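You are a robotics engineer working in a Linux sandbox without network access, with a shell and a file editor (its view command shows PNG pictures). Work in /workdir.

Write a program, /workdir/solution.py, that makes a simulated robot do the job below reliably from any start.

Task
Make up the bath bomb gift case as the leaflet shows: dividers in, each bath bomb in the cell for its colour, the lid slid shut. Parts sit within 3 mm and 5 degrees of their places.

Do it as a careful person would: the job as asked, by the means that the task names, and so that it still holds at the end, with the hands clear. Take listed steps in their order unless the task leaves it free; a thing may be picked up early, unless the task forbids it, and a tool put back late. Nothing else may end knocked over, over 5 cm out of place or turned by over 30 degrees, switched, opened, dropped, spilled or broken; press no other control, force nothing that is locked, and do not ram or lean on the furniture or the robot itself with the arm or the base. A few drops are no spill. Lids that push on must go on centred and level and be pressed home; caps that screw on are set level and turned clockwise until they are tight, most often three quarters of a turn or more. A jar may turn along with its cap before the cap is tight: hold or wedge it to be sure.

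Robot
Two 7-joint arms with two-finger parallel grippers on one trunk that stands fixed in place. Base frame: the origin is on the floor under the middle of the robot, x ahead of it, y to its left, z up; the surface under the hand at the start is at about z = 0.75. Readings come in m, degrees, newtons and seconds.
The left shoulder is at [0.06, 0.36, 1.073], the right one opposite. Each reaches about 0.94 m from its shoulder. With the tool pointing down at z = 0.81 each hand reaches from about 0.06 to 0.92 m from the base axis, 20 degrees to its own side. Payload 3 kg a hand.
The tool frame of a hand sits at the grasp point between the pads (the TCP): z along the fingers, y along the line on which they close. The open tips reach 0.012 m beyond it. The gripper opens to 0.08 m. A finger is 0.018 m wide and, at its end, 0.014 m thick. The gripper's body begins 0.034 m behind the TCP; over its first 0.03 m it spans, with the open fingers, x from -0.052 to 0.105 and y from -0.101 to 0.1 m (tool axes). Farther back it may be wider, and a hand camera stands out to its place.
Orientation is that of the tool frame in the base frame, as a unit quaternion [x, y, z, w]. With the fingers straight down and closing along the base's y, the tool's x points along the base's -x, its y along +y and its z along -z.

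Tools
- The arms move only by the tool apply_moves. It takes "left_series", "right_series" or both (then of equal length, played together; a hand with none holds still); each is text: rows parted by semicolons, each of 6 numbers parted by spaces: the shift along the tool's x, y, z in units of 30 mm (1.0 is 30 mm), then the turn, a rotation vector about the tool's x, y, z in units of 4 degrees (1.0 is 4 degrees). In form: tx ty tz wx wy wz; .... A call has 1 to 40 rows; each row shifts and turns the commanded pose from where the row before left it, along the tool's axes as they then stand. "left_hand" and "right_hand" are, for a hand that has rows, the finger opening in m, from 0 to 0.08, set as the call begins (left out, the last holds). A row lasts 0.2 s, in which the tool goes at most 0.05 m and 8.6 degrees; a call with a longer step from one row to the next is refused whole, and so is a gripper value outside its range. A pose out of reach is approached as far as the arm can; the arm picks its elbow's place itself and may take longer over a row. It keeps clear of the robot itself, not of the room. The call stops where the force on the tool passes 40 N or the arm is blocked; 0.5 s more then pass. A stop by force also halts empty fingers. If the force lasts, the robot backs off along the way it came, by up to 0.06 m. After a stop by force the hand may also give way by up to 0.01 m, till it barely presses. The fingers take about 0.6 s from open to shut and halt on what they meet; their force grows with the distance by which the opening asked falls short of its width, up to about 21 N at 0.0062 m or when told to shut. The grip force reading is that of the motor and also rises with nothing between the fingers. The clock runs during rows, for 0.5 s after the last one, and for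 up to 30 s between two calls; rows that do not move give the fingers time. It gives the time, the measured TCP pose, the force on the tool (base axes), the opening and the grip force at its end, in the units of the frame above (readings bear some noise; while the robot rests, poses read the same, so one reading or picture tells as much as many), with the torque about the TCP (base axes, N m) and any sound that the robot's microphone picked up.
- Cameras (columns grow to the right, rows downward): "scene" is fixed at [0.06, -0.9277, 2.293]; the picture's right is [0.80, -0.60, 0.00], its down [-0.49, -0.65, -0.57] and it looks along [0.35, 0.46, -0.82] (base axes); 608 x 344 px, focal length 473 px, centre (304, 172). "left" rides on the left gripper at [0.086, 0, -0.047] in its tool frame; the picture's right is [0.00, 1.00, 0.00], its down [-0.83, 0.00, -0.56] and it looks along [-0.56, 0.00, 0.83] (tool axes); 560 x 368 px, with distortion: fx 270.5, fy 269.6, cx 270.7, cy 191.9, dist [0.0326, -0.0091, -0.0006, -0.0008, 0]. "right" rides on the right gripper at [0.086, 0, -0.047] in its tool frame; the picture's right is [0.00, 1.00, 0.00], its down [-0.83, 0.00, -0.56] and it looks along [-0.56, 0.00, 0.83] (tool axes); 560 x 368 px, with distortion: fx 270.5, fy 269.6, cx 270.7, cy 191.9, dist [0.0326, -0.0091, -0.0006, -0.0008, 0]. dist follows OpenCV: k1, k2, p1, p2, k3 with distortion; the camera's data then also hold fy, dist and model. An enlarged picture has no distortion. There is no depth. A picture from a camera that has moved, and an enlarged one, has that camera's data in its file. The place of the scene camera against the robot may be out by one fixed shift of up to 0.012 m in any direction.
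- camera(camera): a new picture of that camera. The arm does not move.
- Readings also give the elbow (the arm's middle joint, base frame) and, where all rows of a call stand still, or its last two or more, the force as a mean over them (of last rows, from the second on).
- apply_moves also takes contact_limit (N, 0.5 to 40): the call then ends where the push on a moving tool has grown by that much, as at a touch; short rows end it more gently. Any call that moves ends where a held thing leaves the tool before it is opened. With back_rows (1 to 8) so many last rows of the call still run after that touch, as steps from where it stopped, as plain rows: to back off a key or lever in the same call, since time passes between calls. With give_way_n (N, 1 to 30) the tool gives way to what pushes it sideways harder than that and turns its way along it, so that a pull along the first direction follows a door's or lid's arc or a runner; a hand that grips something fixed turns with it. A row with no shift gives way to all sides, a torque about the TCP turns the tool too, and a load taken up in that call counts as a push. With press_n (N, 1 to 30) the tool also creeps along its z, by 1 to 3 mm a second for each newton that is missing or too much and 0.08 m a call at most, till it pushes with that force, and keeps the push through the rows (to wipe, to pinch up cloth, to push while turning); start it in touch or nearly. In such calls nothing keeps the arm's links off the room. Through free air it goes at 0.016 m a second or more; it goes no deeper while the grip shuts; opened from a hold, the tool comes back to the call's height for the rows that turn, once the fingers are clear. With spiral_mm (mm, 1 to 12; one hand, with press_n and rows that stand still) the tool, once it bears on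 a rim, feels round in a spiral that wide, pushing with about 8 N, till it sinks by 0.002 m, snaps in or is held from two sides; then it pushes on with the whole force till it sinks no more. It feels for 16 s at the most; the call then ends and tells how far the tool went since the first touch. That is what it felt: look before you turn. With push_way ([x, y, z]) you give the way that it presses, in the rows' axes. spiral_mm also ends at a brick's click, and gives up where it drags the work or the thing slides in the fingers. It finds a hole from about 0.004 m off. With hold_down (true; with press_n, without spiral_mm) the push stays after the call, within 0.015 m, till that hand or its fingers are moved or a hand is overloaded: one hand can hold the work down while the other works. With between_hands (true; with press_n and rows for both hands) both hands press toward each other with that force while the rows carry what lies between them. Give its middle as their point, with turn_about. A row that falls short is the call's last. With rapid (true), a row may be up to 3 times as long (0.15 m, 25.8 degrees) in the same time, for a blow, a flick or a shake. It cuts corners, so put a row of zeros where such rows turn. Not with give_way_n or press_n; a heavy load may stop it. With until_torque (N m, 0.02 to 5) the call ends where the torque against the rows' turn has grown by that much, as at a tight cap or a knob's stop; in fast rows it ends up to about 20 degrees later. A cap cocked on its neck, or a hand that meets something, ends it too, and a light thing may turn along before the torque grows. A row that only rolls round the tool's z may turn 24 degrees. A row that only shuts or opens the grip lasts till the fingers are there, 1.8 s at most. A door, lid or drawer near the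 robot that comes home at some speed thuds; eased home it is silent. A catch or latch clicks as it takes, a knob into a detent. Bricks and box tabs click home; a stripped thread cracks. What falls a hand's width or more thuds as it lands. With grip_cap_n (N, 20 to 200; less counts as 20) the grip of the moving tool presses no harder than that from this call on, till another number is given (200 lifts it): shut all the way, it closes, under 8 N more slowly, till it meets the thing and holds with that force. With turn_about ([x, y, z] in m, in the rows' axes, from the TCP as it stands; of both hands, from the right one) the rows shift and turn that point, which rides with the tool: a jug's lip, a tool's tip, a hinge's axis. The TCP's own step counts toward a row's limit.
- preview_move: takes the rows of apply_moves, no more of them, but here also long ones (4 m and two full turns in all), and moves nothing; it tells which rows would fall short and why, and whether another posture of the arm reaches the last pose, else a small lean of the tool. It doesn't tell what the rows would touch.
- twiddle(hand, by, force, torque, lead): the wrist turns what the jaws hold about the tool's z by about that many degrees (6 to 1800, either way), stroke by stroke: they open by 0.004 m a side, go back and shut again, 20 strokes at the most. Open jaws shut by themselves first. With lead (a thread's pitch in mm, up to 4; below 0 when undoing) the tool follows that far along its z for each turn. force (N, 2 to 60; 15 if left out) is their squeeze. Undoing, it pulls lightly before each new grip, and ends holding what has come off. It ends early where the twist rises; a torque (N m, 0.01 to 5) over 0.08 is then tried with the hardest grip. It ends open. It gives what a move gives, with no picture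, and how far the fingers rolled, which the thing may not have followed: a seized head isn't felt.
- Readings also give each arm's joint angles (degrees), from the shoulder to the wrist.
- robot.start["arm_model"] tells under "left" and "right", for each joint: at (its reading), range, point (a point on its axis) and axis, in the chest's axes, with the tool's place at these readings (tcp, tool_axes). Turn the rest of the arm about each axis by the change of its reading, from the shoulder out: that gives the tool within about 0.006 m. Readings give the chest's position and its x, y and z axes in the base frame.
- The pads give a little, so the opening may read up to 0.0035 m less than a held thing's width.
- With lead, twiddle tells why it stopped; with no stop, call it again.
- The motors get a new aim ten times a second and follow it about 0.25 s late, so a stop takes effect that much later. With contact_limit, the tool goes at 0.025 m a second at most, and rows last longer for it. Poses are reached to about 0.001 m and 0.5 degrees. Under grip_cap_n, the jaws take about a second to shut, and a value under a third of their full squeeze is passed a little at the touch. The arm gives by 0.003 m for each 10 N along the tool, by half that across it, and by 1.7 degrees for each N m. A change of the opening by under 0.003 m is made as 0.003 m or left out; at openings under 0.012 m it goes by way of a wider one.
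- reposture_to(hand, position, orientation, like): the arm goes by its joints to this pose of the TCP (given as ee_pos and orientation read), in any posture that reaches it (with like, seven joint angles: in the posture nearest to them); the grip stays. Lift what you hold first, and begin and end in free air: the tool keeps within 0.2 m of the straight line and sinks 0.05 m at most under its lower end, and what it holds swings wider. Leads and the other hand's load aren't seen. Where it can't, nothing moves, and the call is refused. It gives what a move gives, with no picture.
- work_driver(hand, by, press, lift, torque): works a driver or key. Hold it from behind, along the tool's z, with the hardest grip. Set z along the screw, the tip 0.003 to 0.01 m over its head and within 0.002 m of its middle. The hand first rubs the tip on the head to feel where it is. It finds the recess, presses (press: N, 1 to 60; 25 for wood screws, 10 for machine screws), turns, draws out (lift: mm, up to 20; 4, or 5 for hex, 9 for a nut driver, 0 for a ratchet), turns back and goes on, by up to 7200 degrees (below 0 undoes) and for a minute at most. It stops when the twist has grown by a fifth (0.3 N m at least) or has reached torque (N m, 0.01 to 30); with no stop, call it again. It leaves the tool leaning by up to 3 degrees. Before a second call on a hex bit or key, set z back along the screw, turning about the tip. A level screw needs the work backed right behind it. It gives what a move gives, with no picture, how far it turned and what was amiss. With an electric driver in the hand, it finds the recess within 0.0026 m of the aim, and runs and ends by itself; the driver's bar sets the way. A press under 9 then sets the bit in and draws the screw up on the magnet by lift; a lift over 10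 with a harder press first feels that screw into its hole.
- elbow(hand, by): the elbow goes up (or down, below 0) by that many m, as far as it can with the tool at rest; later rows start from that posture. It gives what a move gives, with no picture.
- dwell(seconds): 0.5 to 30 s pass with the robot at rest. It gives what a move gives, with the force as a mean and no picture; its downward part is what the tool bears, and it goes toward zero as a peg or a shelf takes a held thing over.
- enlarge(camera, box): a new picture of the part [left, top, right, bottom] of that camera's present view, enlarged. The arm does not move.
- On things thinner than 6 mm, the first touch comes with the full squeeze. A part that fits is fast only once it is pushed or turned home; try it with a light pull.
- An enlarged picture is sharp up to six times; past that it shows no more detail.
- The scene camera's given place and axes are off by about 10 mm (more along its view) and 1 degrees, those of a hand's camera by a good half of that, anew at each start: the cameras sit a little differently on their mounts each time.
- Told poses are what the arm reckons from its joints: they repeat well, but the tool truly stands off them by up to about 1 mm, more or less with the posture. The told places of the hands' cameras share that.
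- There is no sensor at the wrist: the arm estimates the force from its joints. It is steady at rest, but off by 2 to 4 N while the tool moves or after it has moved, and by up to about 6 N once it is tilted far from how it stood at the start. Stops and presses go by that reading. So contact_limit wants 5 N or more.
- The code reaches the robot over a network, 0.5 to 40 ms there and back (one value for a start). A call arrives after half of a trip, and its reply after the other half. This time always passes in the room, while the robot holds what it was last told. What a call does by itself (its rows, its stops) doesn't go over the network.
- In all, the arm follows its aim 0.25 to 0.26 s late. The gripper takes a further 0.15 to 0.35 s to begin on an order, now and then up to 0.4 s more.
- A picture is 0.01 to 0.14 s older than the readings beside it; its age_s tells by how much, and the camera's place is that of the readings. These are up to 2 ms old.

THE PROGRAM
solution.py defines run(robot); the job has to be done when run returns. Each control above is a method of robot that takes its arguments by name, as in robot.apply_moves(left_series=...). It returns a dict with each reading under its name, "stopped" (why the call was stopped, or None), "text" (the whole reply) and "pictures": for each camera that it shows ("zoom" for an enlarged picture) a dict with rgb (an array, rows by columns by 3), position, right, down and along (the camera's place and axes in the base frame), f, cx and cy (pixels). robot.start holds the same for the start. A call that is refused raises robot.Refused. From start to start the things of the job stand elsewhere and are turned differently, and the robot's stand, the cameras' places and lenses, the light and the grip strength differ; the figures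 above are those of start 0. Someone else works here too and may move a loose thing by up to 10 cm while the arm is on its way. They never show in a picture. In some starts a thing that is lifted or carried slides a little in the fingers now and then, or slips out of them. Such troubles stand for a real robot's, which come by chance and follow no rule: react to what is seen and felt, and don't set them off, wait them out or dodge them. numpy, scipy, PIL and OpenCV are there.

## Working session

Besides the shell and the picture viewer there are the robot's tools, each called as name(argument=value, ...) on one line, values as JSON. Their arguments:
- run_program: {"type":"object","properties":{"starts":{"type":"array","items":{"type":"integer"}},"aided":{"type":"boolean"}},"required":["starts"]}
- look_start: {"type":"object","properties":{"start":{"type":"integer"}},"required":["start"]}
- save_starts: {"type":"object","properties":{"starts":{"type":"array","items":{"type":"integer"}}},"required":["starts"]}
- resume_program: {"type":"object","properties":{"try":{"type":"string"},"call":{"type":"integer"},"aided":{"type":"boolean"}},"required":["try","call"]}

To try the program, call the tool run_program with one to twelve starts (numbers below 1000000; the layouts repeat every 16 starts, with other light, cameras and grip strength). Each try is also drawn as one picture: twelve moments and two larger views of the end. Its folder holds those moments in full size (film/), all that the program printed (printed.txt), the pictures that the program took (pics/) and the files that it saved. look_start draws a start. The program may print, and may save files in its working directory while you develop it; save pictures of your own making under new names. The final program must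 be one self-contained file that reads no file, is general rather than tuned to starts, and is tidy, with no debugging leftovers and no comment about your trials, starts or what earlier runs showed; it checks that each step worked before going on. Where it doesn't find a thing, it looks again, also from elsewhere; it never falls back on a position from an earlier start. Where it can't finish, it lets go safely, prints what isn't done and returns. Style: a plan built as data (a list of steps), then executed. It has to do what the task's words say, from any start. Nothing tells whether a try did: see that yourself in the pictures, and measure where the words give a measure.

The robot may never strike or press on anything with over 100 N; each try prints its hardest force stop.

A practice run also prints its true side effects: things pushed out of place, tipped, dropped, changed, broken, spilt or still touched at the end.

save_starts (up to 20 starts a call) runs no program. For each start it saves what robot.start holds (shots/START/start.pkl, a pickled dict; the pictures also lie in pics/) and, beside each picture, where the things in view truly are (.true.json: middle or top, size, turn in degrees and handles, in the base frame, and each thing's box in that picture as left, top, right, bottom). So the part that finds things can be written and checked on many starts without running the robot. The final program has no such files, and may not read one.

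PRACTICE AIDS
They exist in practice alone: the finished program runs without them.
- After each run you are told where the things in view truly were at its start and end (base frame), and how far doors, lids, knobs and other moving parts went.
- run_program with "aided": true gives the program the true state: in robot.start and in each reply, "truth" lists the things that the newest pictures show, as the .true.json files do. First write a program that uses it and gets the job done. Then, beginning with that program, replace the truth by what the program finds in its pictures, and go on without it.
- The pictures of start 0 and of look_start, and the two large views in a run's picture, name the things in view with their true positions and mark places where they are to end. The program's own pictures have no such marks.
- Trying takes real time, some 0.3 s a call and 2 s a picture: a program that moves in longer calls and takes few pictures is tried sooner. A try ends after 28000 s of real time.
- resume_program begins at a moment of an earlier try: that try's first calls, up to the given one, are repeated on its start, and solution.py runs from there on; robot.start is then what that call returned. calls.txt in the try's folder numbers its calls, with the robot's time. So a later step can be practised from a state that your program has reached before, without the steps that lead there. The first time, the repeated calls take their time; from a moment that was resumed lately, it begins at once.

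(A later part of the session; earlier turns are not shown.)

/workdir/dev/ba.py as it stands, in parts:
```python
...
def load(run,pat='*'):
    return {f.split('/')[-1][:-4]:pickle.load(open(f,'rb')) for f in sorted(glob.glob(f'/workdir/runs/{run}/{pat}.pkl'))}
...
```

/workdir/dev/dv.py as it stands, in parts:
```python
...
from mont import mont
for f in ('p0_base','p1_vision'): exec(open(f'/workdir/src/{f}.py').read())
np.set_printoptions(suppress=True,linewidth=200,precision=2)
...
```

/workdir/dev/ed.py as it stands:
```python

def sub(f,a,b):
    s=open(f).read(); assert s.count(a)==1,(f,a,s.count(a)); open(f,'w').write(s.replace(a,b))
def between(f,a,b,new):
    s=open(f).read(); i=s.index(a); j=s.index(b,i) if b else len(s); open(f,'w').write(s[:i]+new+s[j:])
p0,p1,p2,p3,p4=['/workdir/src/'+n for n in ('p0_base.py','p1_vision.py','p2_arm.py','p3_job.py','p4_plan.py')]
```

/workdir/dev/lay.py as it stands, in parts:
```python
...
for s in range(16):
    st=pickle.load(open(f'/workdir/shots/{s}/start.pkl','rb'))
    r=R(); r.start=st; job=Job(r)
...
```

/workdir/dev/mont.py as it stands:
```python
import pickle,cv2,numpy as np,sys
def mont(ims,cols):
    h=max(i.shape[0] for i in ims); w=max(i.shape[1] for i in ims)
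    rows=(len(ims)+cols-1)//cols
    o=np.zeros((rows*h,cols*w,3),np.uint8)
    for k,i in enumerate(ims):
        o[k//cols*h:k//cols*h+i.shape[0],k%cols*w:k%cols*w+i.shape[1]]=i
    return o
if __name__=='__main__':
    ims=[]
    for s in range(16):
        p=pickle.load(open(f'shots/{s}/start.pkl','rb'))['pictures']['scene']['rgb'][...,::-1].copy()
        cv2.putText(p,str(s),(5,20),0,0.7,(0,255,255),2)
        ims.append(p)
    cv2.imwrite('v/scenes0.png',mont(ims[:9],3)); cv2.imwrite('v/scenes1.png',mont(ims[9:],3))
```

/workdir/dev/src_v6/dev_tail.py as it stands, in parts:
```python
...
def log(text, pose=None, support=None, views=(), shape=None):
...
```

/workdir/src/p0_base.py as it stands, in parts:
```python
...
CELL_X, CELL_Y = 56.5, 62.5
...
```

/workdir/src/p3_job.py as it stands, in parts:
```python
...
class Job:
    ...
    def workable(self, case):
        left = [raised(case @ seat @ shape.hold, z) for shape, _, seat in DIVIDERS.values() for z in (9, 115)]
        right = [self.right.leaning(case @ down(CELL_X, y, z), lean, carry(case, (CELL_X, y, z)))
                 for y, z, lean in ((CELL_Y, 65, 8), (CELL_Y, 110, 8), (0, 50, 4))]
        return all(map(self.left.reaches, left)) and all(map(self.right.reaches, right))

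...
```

```bash
cd /workdir && for r in runs/046_start1 runs/046_start10 runs/046_start303 runs/046_start6; do echo $r; grep END $r/log.txt | grep bomb; grep -c offsets $r/log.txt; done; python3 - <<'EOF'
import json
for s in (1,10,303):
    d=json.load(open(f'/workdir/shots/{s}/pics/000_scene.true.json'))
    T=d if isinstance(d,list) else d.get('things',d)
    for t in T:
        if 'bomb' in t['name']: print(s,{k:v for k,v in t.items() if k!='box'})
EOF
```

```text
runs/046_start1
END pink bath bomb [57.  0. 27.] -63.0 0
END pink bath bomb [-56.  62.  27.] -57.0 0
END yellow bath bomb [ 57. -62.  27.] -92.0 1
END blue bath bomb [57. 64. 27.] -117.0 7
END yellow bath bomb [ 0. 63. 27.] -93.0 1
END pink bath bomb [  0. -63.  27.] -28.0 0
END blue bath bomb [ 1.  0. 27.] -117.0 1
END blue bath bomb [-56. -63.  27.] -117.0 0
END yellow bath bomb [-56.   0.  27.] -93.0 0
1
runs/046_start10
END pink bath bomb [57.  0. 27.] -63.0 0
END pink bath bomb [-56.  63.  27.] -58.0 1
END yellow bath bomb [-56.   0.  27.] -89.0 0
END blue bath bomb [ 0.  0. 27.] -149.0 1
END yellow bath bomb [ 0. 63. 27.] -88.0 0
END pink bath bomb [  1. -62.  27.] -154.0 1
END blue bath bomb [56. 64. 27.] -59.0 1
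END blue bath bomb [-56. -63.  27.] -89.0 1
END yellow bath bomb [ 58. -63.  27.] 169.0 4
1
runs/046_start303
END pink bath bomb [57.  0. 27.] -119.0 0
END pink bath bomb [-54.9  62.   27. ] -54.0 0
END yellow bath bomb [ 1.1 62.  27. ] -84.0 1
END blue bath bomb [57.1 63.  27. ] -85.0 1
END yellow bath bomb [-56.  -1.  27.] 128.0 1
END pink bath bomb [  0.9 -63.   27. ] -85.0 1
END blue bath bomb [-0. -1. 27.] -65.0 0
END blue bath bomb [-56.1 -63.   27. ] -85.0 0
END yellow bath bomb [ 56.9 -63.   27. ] -69.0 0
1
runs/046_start6
END pink bath bomb [57. -1. 27.] -63.0 0
END pink bath bomb [-56.1  63.   27. ] -58.0 0
END yellow bath bomb [-57.   0.  27.] -89.0 0
END blue bath bomb [56.9 62.  27. ] -89.0 1
END yellow bath bomb [ 56.1 -63.   27. ] 65.0 1
END pink bath bomb [  0.1 -62.   27. ] -88.0 0
END blue bath bomb [ 0. -1. 27.] -63.0 1
END blue bath bomb [-55.9 -63.   27. ] -63.0 0
END yellow bath bomb [ 0.9 62.  27. ] -89.0 0
1
1 {'name': 'pink bath bomb', 'centre': [0.513, -0.076, 0.78], 'size': [0.045, 0.045, 0.045], 'yaw': -92.0, 'tilt': 0, 'foot_top_z': [0.757, 0.802]}
1 {'name': 'pink bath bomb', 'centre': [0.511, -0.142, 0.78], 'size': [0.045, 0.045, 0.045], 'yaw': -92.0, 'tilt': 0, 'foot_top_z': [0.757, 0.802]}
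1 {'name': 'yellow bath bomb', 'centre': [0.508, -0.208, 0.78], 'size': [0.045, 0.045, 0.045], 'yaw': -92.0, 'tilt': 0, 'foot_top_z': [0.757, 0.802]}
1 {'name': 'blue bath bomb', 'centre': [0.579, -0.078, 0.78], 'size': [0.045, 0.045, 0.045], 'yaw': -92.0, 'tilt': 0, 'foot_top_z': [0.757, 0.802]}
1 {'name': 'yellow bath bomb', 'centre': [0.576, -0.144, 0.78], 'size': [0.045, 0.045, 0.045], 'yaw': -92.0, 'tilt': 0, 'foot_top_z': [0.757, 0.802]}
1 {'name': 'pink bath bomb', 'centre': [0.567, -0.289, 0.772], 'size': [0.045, 0.045, 0.045], 'yaw': -28.0, 'tilt': 0, 'foot_top_z': [0.75, 0.795]}
1 {'name': 'blue bath bomb', 'centre': [0.645, -0.081, 0.78], 'size': [0.045, 0.045, 0.045], 'yaw': -92.0, 'tilt': 0, 'foot_top_z': [0.757, 0.802]}
1 {'name': 'blue bath bomb', 'centre': [0.642, -0.147, 0.78], 'size': [0.045, 0.045, 0.045], 'yaw': -92.0, 'tilt': 0, 'foot_top_z': [0.757, 0.802]}
1 {'name': 'yellow bath bomb', 'centre': [0.64, -0.213, 0.78], 'size': [0.045, 0.045, 0.045], 'yaw': -92.0, 'tilt': 0, 'foot_top_z': [0.757, 0.802]}
10 {'name': 'pink bath bomb', 'centre': [0.648, -0.281, 0.78], 'size': [0.045, 0.045, 0.045], 'yaw': -89.0, 'tilt': 0, 'foot_top_z': [0.757, 0.802]}
10 {'name': 'pink bath bomb', 'centre': [0.649, -0.347, 0.78], 'size': [0.045, 0.045, 0.045], 'yaw': -89.0, 'tilt': 0, 'foot_top_z': [0.757, 0.802]}
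10 {'name': 'yellow bath bomb', 'centre': [0.651, -0.413, 0.78], 'size': [0.045, 0.045, 0.045], 'yaw': -89.0, 'tilt': 0, 'foot_top_z': [0.757, 0.802]}
10 {'name': 'blue bath bomb', 'centre': [0.714, -0.28, 0.78], 'size': [0.045, 0.045, 0.045], 'yaw': -89.0, 'tilt': 0, 'foot_top_z': [0.757, 0.802]}
10 {'name': 'yellow bath bomb', 'centre': [0.715, -0.346, 0.78], 'size': [0.045, 0.045, 0.045], 'yaw': -89.0, 'tilt': 0, 'foot_top_z': [0.757, 0.802]}
10 {'name': 'pink bath bomb', 'centre': [0.725, -0.493, 0.772], 'size': [0.045, 0.045, 0.045], 'yaw': -154.0, 'tilt': 0, 'foot_top_z': [0.75, 0.795]}
10 {'name': 'blue bath bomb', 'centre': [0.78, -0.278, 0.78], 'size': [0.045, 0.045, 0.045], 'yaw': -89.0, 'tilt': 0, 'foot_top_z': [0.757, 0.802]}
10 {'name': 'blue bath bomb', 'centre': [0.781, -0.344, 0.78], 'size': [0.045, 0.045, 0.045], 'yaw': -89.0, 'tilt': 0, 'foot_top_z': [0.757, 0.802]}
10 {'name': 'yellow bath bomb', 'centre': [0.849, -0.512, 0.772], 'size': [0.045, 0.045, 0.045], 'yaw': 169.0, 'tilt': 0, 'foot_top_z': [0.75, 0.795]}
303 {'name': 'pink bath bomb', 'centre': [0.562, -0.279, 0.78], 'size': [0.045, 0.045, 0.045], 'yaw': -86.0, 'tilt': 0, 'foot_top_z': [0.757, 0.802]}
303 {'name': 'pink bath bomb', 'centre': [0.567, -0.345, 0.78], 'size': [0.045, 0.045, 0.045], 'yaw': -86.0, 'tilt': 0, 'foot_top_z': [0.757, 0.802]}
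303 {'name': 'yellow bath bomb', 'centre': [0.572, -0.411, 0.78], 'size': [0.045, 0.045, 0.045], 'yaw': -86.0, 'tilt': 0, 'foot_top_z': [0.757, 0.802]}
303 {'name': 'blue bath bomb', 'centre': [0.628, -0.274, 0.78], 'size': [0.045, 0.045, 0.045], 'yaw': -86.0, 'tilt': 0, 'foot_top_z': [0.757, 0.802]}
303 {'name': 'yellow bath bomb', 'centre': [0.619, -0.504, 0.772], 'size': [0.045, 0.045, 0.045], 'yaw': 127.0, 'tilt': 0, 'foot_top_z': [0.75, 0.795]}
303 {'name': 'pink bath bomb', 'centre': [0.638, -0.405, 0.78], 'size': [0.045, 0.045, 0.045], 'yaw': -86.0, 'tilt': 0, 'foot_top_z': [0.757, 0.802]}
303 {'name': 'blue bath bomb', 'centre': [0.694, -0.269, 0.78], 'size': [0.045, 0.045, 0.045], 'yaw': -86.0, 'tilt': 0, 'foot_top_z': [0.757, 0.802]}
303 {'name': 'blue bath bomb', 'centre': [0.699, -0.335, 0.78], 'size': [0.045, 0.045, 0.045], 'yaw': -86.0, 'tilt': 0, 'foot_top_z': [0.757, 0.802]}
303 {'name': 'yellow bath bomb', 'centre': [0.749, -0.509, 0.772], 'size': [0.045, 0.045, 0.045], 'yaw': -70.0, 'tilt': 0, 'foot_top_z': [0.75, 0.795]}
```

```bash
cd /workdir && python3 - <<'EOF'
import glob,re,collections,numpy as np
C=collections.defaultdict(list); mx=[]
for f in sorted(glob.glob('/workdir/runs/0[34]*/log.txt')):
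    T=[]
    txt=open(f).read()
    if 'END sliding lid' not in txt: continue
    for l in txt.split('\n'):
        m=re.match(r'END \w+ bath bomb \[(.*?)\] (\S+) (\S+)',l)
        if m:
            p=np.array(m[1].split(),float)
            if abs(p[0])<90 and abs(p[1])<100:
                c=(round(p[0]/56.5),round(p[1]/62.5)); C[c].append(float(m[3])); T.append((float(m[3]),c))
    if len(T)==9: mx.append(max(T)[0]); print(f.split('/')[-2],max(T),txt.count('offsets'),end=' | ')
print()
for c in sorted(C): print(c,len(C[c]),np.sort(C[c])[::-1][:14])
print(len(mx),np.mean(np.array(mx)>5))
EOF
python3 - <<'EOF'
import json
d=json.load(open('/workdir/shots/1/pics/000_scene.true.json'))
print(type(d), d.keys() if isinstance(d,dict) else [t['name'] for t in d])
EOF
```

```text
030_start50 (12.0, (1, 1)) 2 | 030_start58 (11.0, (-1, 1)) 2 | 030_start65 (8.0, (1, 1)) 1 | 030_start69 (7.0, (1, 1)) 1 | 030_start70 (9.0, (0, -1)) 2 | 030_start72 (21.0, (1, 1)) 3 | 030_start73 (6.0, (1, 1)) 1 | 030_start74 (6.0, (1, -1)) 1 | 030_start78 (168.0, (1, -1)) 1 | 030_start79 (4.0, (-1, -1)) 2 | 030_start80 (8.0, (-1, -1)) 1 | 035_start71 (7.0, (1, 1)) 1 | 036_start74 (4.0, (1, -1)) 3 | 036_start75 (11.0, (0, 1)) 2 | 036_start76 (7.0, (1, 1)) 1 | 036_start77 (1.0, (1, 1)) 1 | 036_start82 (6.0, (1, 1)) 1 | 036_start83 (7.0, (1, 1)) 1 | 036_start84 (6.0, (1, 1)) 1 | 036_start85 (7.0, (1, 1)) 1 | 036_start86 (1.0, (1, 1)) 1 | 036_start87 (7.0, (1, 1)) 1 | 036_start88 (11.0, (1, 1)) 2 | 043_start101 (8.0, (1, 1)) 1 | 043_start102 (1.0, (1, 1)) 1 | 043_start103 (7.0, (1, 1)) 1 | 043_start104 (7.0, (1, 1)) 2 | 043_start105 (7.0, (1, 1)) 1 | 043_start106 (4.0, (1, -1)) 1 | 043_start107 (1.0, (1, -1)) 1 | 043_start108 (7.0, (1, 1)) 1 | 043_start109 (12.0, (-1, 1)) 2 | 043_start110 (168.0, (1, -1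)) 1 | 043_start111 (1.0, (1, 1)) 1 | 043_start112 (8.0, (-1, -1)) 1 | 046_start1 (7.0, (1, 1)) 1 | 046_start10 (4.0, (1, -1)) 1 | 046_start15 (2.0, (1, 0)) 1 | 046_start206 (168.0, (1, -1)) 1 | 046_start302 (168.0, (1, -1)) 2 | 046_start303 (1.0, (1, 1)) 1 | 046_start305 (7.0, (1, 1)) 1 | 046_start307 (7.0, (1, 1)) 1 | 046_start309 (8.0, (1, 1)) 1 | 046_start317 (1.0, (-1, 1)) 1 | 046_start319 (5.0, (1, 1)) 2 | 046_start6 (1.0, (1, 1)) 1 | 
(-1, -1) 47 [8. 8. 5. 4. 3. 2. 2. 1. 1. 1. 1. 1. 1. 1.]
(-1, 0) 47 [8. 7. 2. 2. 1. 1. 1. 1. 1. 1. 1. 1. 1. 1.]
(-1, 1) 47 [12. 11. 11.  6.  3.  1.  1.  1.  1.  1.  1.  1.  1.  1.]
(0, -1) 47 [11.  9.  9.  6.  3.  3.  2.  2.  1.  1.  1.  1.  1.  1.]
(0, 0) 47 [9. 7. 7. 6. 3. 2. 2. 2. 2. 2. 1. 1. 1. 1.]
(0, 1) 47 [11.  7.  5.  3.  2.  1.  1.  1.  1.  1.  1.  1.  1.  1.]
(1, -1) 47 [168. 168. 168. 168.   6.   4.   4.   4.   4.   1.   1.   1.   1.   1.]
(1, 0) 47 [6. 4. 4. 2. 2. 2. 1. 1. 1. 1. 1. 1. 1. 1.]
(1, 1) 47 [21. 12. 11.  8.  8.  8.  8.  7.  7.  7.  7.  7.  7.  7.]
47 0.7021276595744681
<class 'dict'> dict_keys(['time_s', 'things'])
```

View /workdir/runs/046_start1/film.png

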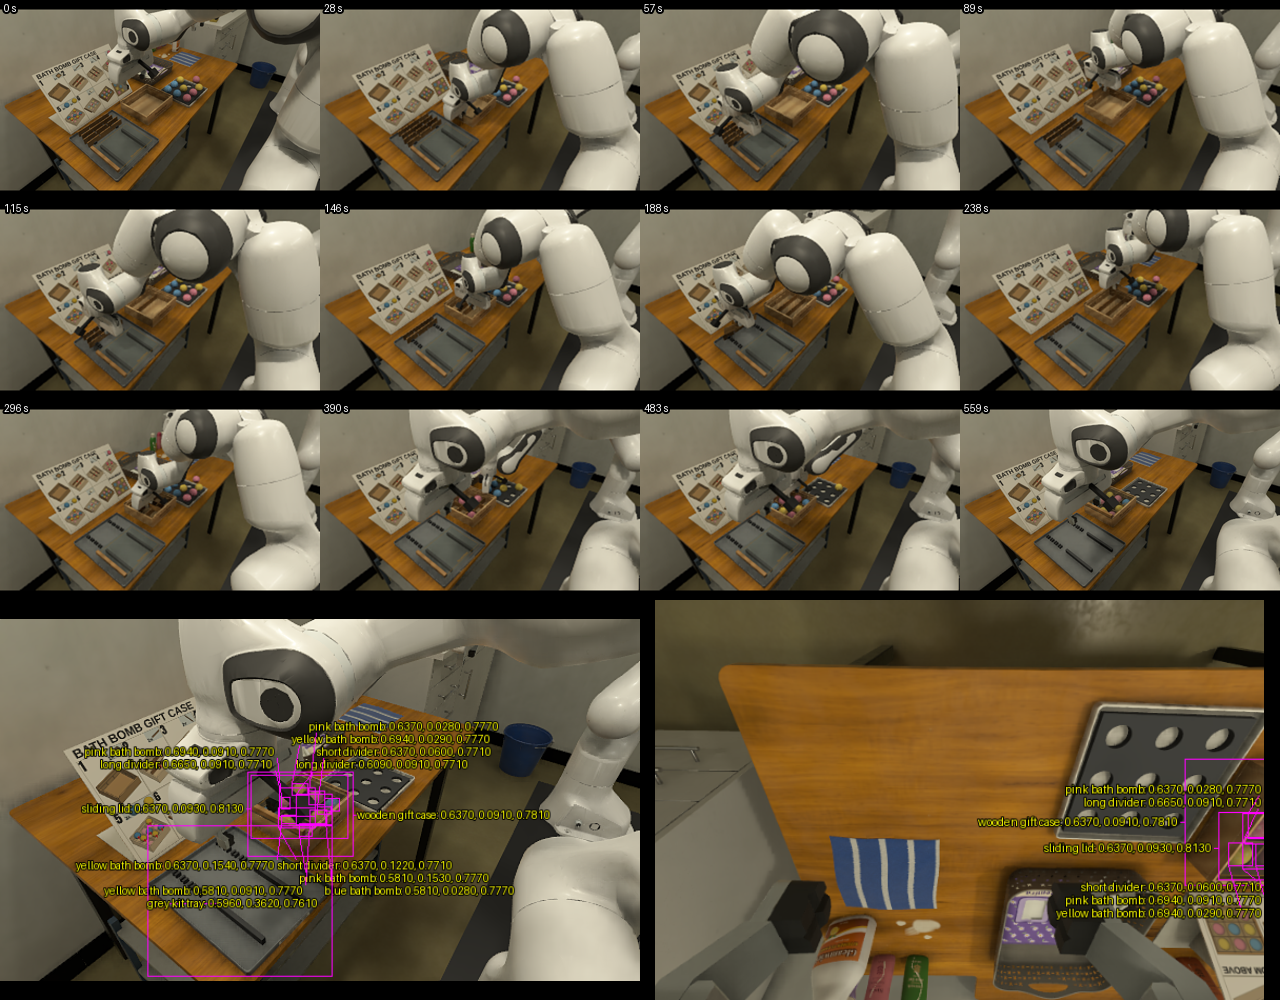

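```bash
cd /workdir && python3 - <<'EOF'
import json
for s in range(16):
    d=json.load(open(f'/workdir/shots/{s}/pics/000_scene.true.json'))
    print(s,[(t['name'][0],t['centre'],t['yaw'],t['tilt']) for t in d['things'] if 'bomb' in t['name'] and (t['centre'][2]<0.776 or t['tilt'])])
EOF
grep -h -A1 -B1 "TRUTH in hand yellow" runs/046_start206/log.txt | cut -c1-150 | tail -20; grep END runs/046_start206/log.txt
```

```text
0 [('b', [0.716, -0.415, 0.78], 153.0, 8), ('y', [0.689, -0.52, 0.772], 134.0, 0)]
1 [('p', [0.567, -0.289, 0.772], -28.0, 0)]
2 [('y', [0.616, -0.412, 0.772], 32.0, 0), ('p', [0.734, -0.409, 0.772], -75.0, 0)]
3 [('p', [0.618, -0.338, 0.772], -9.0, 0)]
4 [('y', [0.629, -0.312, 0.772], 105.0, 0), ('y', [0.748, -0.31, 0.772], -159.0, 0)]
5 [('p', [0.715, -0.358, 0.772], -122.0, 0)]
6 [('y', [0.573, -0.473, 0.772], 66.0, 0)]
7 [('b', [0.689, -0.369, 0.772], 100.0, 0)]
8 [('y', [0.68, -0.418, 0.772], -125.0, 0), ('p', [0.797, -0.415, 0.772], 44.0, 0)]
9 [('y', [0.708, -0.367, 0.772], 83.0, 0)]
10 [('p', [0.725, -0.493, 0.772], -154.0, 0), ('y', [0.849, -0.512, 0.772], 169.0, 0)]
11 [('y', [0.639, -0.302, 0.772], 48.0, 0)]
12 [('y', [0.718, -0.37, 0.772], 145.0, 0), ('p', [0.619, -0.344, 0.772], 100.0, 0)]
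13 [('y', [0.511, -0.302, 0.772], -73.0, 0), ('y', [0.608, -0.318, 0.772], -43.0, 0)]
14 [('y', [0.667, -0.571, 0.772], -166.0, 168)]
15 [('y', [0.619, -0.503, 0.772], 127.0, 0), ('y', [0.749, -0.509, 0.772], -70.0, 0)]
   mv r t=406.5 n=21 [683.3 -46.7 863.1] yaw -7.3 F [-0.1, -1.5, -0.4] open 43.7 21.4  
      TRUTH in hand yellow bath bomb [0.0, -0.0, 3.0] 1
see_case [ 675.08 -108.54  749.75] yaw -7.58 sup 0.98  #085
--
   mv r t=449.6 n=21 [ 723.7 -177.2  861.2] yaw -7.6 F [-0.1, -1.5, -0.2] open 43.7 21.1  
      TRUTH in hand yellow bath bomb [1.0, 0.0, 9.0] 168
see_case [ 675.72 -108.42  750.05] yaw -7.61 sup 0.98  #093
END wooden gift case [ 0.  0. 31.] -97.0 0
END long divider [-28.3   0.6  21. ] -97.0 0
END short divider [ 0.2 31.3 21. ] -8.0 0
END long divider [28.3 -0.6 21. ] -97.0 0
END short divider [ -0.3 -30.3  21. ] -7.0 0
END pink bath bomb [57.6 -1.  27. ] -130.0 0
END pink bath bomb [-56.2  63.6  27. ] -130.0 1
END yellow bath bomb [-55.4   0.2  27. ] -100.0 0
END blue bath bomb [57.8 62.5 27. ] -99.0 1
END yellow bath bomb [ 57.  -62.5  27. ] -174.0 168
END pink bath bomb [ -1.4 -62.6  27. ] -100.0 0
END blue bath bomb [ 1.   0.1 27. ] -140.0 1
END blue bath bomb [-56.9 -61.4  27. ] -70.0 0
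END yellow bath bomb [ 0.3 63.5 27. ] -100.0 0
END sliding lid [-0.2  2.  63. ] -97.0 0
END white kit tray [ -13.4 -268.6    9. ] -92.0 0
```

```bash
cd /workdir/runs/046_start206 && grep -n -e '^bomb \|^in hand\|^cells' log.txt | tail -8 | cut -c1-120; python3 - <<'EOF'
import pickle,cv2,numpy as np
ims=[]
for n in (84,92,94,97):
    try:
        d=pickle.load(open(f'o{n:03d}.pkl','rb'))
        im=d['view']['rgb'][::-1,::-1,::-1]
        print(n,d['text'][:30],im.shape)
        ims.append(cv2.resize(im,(560,int(560*im.shape[0]/im.shape[1]))))
    except Exception as e: print(e)
h=max(i.shape[0] for i in ims)
ims=[np.pad(i,((0,h-i.shape[0]),(0,0),(0,0))) for i in ims]
cv2.imwrite('/workdir/v/a.png',np.vstack([np.hstack(ims[:2]),np.hstack(ims[2:4])]))
EOF
```

```text
335:in hand [-0.4 -0.   2. ] [-0.9  0.1  3.1] [ 612.23 -162.6   858.56] yaw -0.00 sup 0.99  #082
347:bomb [ 692.22 -442.46  780.46] yaw -0.00   #084
354:in hand [ 0.4 -0.   2.4] [-0.3  0.   3.4] [683.5  -46.59 859.8 ] yaw -0.00 sup 0.99  #086
366:bomb [ 559.97 -437.43  780.86] yaw -0.00   #088
372:in hand [-0.3  0.   2.4] [-0.2  0.   3. ] [ 619.35 -100.22  859.81] yaw -0.00 sup 0.99  #090
383:bomb [ 667.15 -571.12  772.93] yaw -0.00   #092
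390:in hand [ 0.4 -0.   8.5] [ 0.  -0.   9.1] [ 723.61 -177.1   852.03] yaw -0.00 sup 0.98  #094
401:cells [('p', (-1, 1)), ('p', (0, -1)), ('p', (1, 0)), ('b', (0, 0)), ('b', (-1, -1)), ('b', (1, 1)), ('y', (0, 1)), 
84 bomb (369, 560, 3)
92 bomb (369, 560, 3)
94 in hand [ 0.4 -0.   8.5] [ 0.  (369, 560, 3)
97 cells [('p', (-1, 1)), ('p', ( (369, 560, 3)
```

View /workdir/v/a.png

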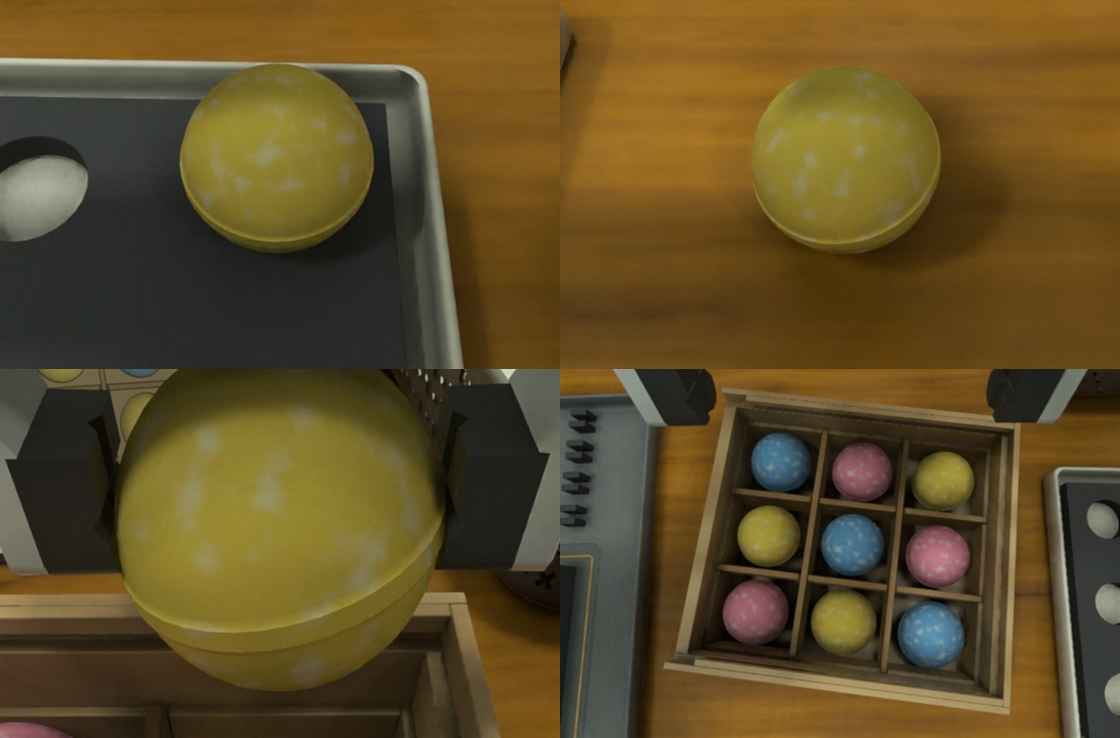

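```bash
cd /workdir && sed -n 1,30p dev/dv.py && cat > dev/t_work.py <<'EOF'
import pickle,json,types,sys
src=''.join(l for f in ('p0_base','p1_vision','p2_arm','p3_job') for l in open(f'/workdir/src/{f}.py') if '#DEV' not in l)
for lean in (8,4,2,0):
    G={}
    exec(src.replace('(CELL_Y, 65, 8)','(CELL_Y, 65, %d)'%lean),G)
    out=[]
    for s in range(16):
        st=pickle.load(open(f'/workdir/shots/{s}/start.pkl','rb'))
        job=G['Job'](types.SimpleNamespace(start=st,Refused=Exception))
        c=[t for t in json.load(open(f'/workdir/shots/{s}/pics/000_scene.true.json'))['things'] if 'case' in t['name']][0]
        x,y=c['centre'][0]*1e3,c['centre'][1]*1e3
        nudge=G['nudge']
        if job.workable(nudge(x,y,750,rz=c['yaw']+90)): out.append((0,round(x))); continue
        g=nudge(x,y,750)
        while not job.workable(nudge(x=4)@g): g=nudge(x=-2)@g
        out.append((round(x-g[0,3]),round(g[0,3])))
    print(lean,out)
EOF
python3 dev/t_work.py
```

```text
import sys,glob,pickle,time,json
sys.path.insert(0,'/workdir/dev')
from mont import mont
for f in ('p0_base','p1_vision'): exec(open(f'/workdir/src/{f}.py').read())
np.set_printoptions(suppress=True,linewidth=200,precision=2)
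class FakeArm:
    def __init__(s,opening=80): s.eye=np.eye(4); s.opening=opening; s.mount=nudge(86, 0, -47.5) @ nudge(ry=-34.2) @ nudge(rz=90)
RUNS=sorted(glob.glob('/workdir/runs/01[01]_start*'),key=lambda r:int(r.split('start')[1]))
def getview(run,name,arm): return View(pickle.load(open(f'{run}/{name}.pkl','rb'))['pic'],arm)
def truth(run,name):
    T=[t for t in pickle.load(open(run+'/truth.pkl','rb')).values() if name in t['name']]
    return sorted(T,key=lambda t:t['centre'][0])
def tpose(t,z): return nudge(t['centre'][0]*1e3,t['centre'][1]*1e3,z,rz=t['yaw']+90)
def overlay(view,items,label='',S=1):
    im=cv2.resize(view.rgb[...,::-1].copy(),None,fx=S,fy=S,interpolation=cv2.INTER_CUBIC)
    for shape,pose in items:
        w,hit,n,sc,ok=view.edges(shape,pose,1.0)
        u=view.project(carry(pose,shape.points[w]))[0]
        good=(ok>0.5)&(norm(u-hit,axis=1)<np.maximum(0.6*sc,0.8))
        for p,g in zip(np.round((u+.5)*S-.5).astype(int),good):
            im[max(p[1],0):p[1]+1+(int(S>1)),max(p[0],0):p[0]+1+(int(S>1))]=(0,255,0) if g else (255,0,255)
    im=im[::-1,::-1].copy(); cv2.putText(im,label,(4,14),0,0.45,(0,255,255),1); return im
def oview(run,n):
    d=pickle.load(open(f'{run}/o{n:03d}.pkl','rb'))
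    v=View.__new__(View); v.__dict__.update(d['view']); v.arm=FakeArm(); v.arm.eye=d['eye']; v.arm.balance=d.get('balance',np.ones(3)); v.tone=np.log(v.rgb.astype(np.float32)+15)
    return v,d['pose'],d['text']
def ortho(v,pose,f,us,vs):
    U,V=np.meshgrid(us,vs); P=carry(pose,f(U,V)); px=v.project(P)[0].astype(np.float32)
    return cv2.remap(v.rgb[...,::-1].copy(),px,None,cv2.INTER_CUBIC)
def pview(run,name,eye=None,balance=(1,1,1),opening=80):
8 [(78, 675), (24, 638), (68, 692), (30, 670), (106, 621), (62, 662), (0, 595), (68, 656), (88, 693), (122, 639), (114, 688), (0, 596), (36, 671), (0, 590), (48, 684), (22, 688)]
4 [(78, 675), (40, 622), (84, 676), (46, 654), (124, 603), (78, 646), (0, 595), (84, 640), (102, 679), (138, 623), (114, 688), (0, 596), (52, 655), (0, 590), (48, 684), (22, 688)]
2 [(78, 675), (50, 612), (92, 668), (54, 646), (132, 595), (86, 638), (0, 595), (92, 632), (110, 671), (148, 613), (114, 688), (0, 596), (62, 645), (0, 590), (48, 684), (22, 688)]
0 [(78, 675), (58, 604), (100, 660), (64, 636), (142, 585), (96, 628), (0, 595), (102, 622), (120, 661), (156, 605), (114, 688), (0, 596), (70, 637), (0, 590), (48, 684), (22, 688)]
```

```bash
cd /workdir && cp -r src dev/src_v7 && python3 - <<'EOF'
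exec(open('/workdir/dev/ed.py').read())
sub(p3,"((CELL_Y, 65, 8), (CELL_Y, 110, 8), (0, 50, 4))","((CELL_Y, 65, 2), (CELL_Y, 110, 8), (0, 50, 2))")
EOF
grep -n "CELL_Y, 65" src/p3_job.py; dev/build.sh dev
```

```text
137:                 for y, z, lean in ((CELL_Y, 65, 2), (CELL_Y, 110, 8), (0, 50, 2))]
1355 solution.py
```

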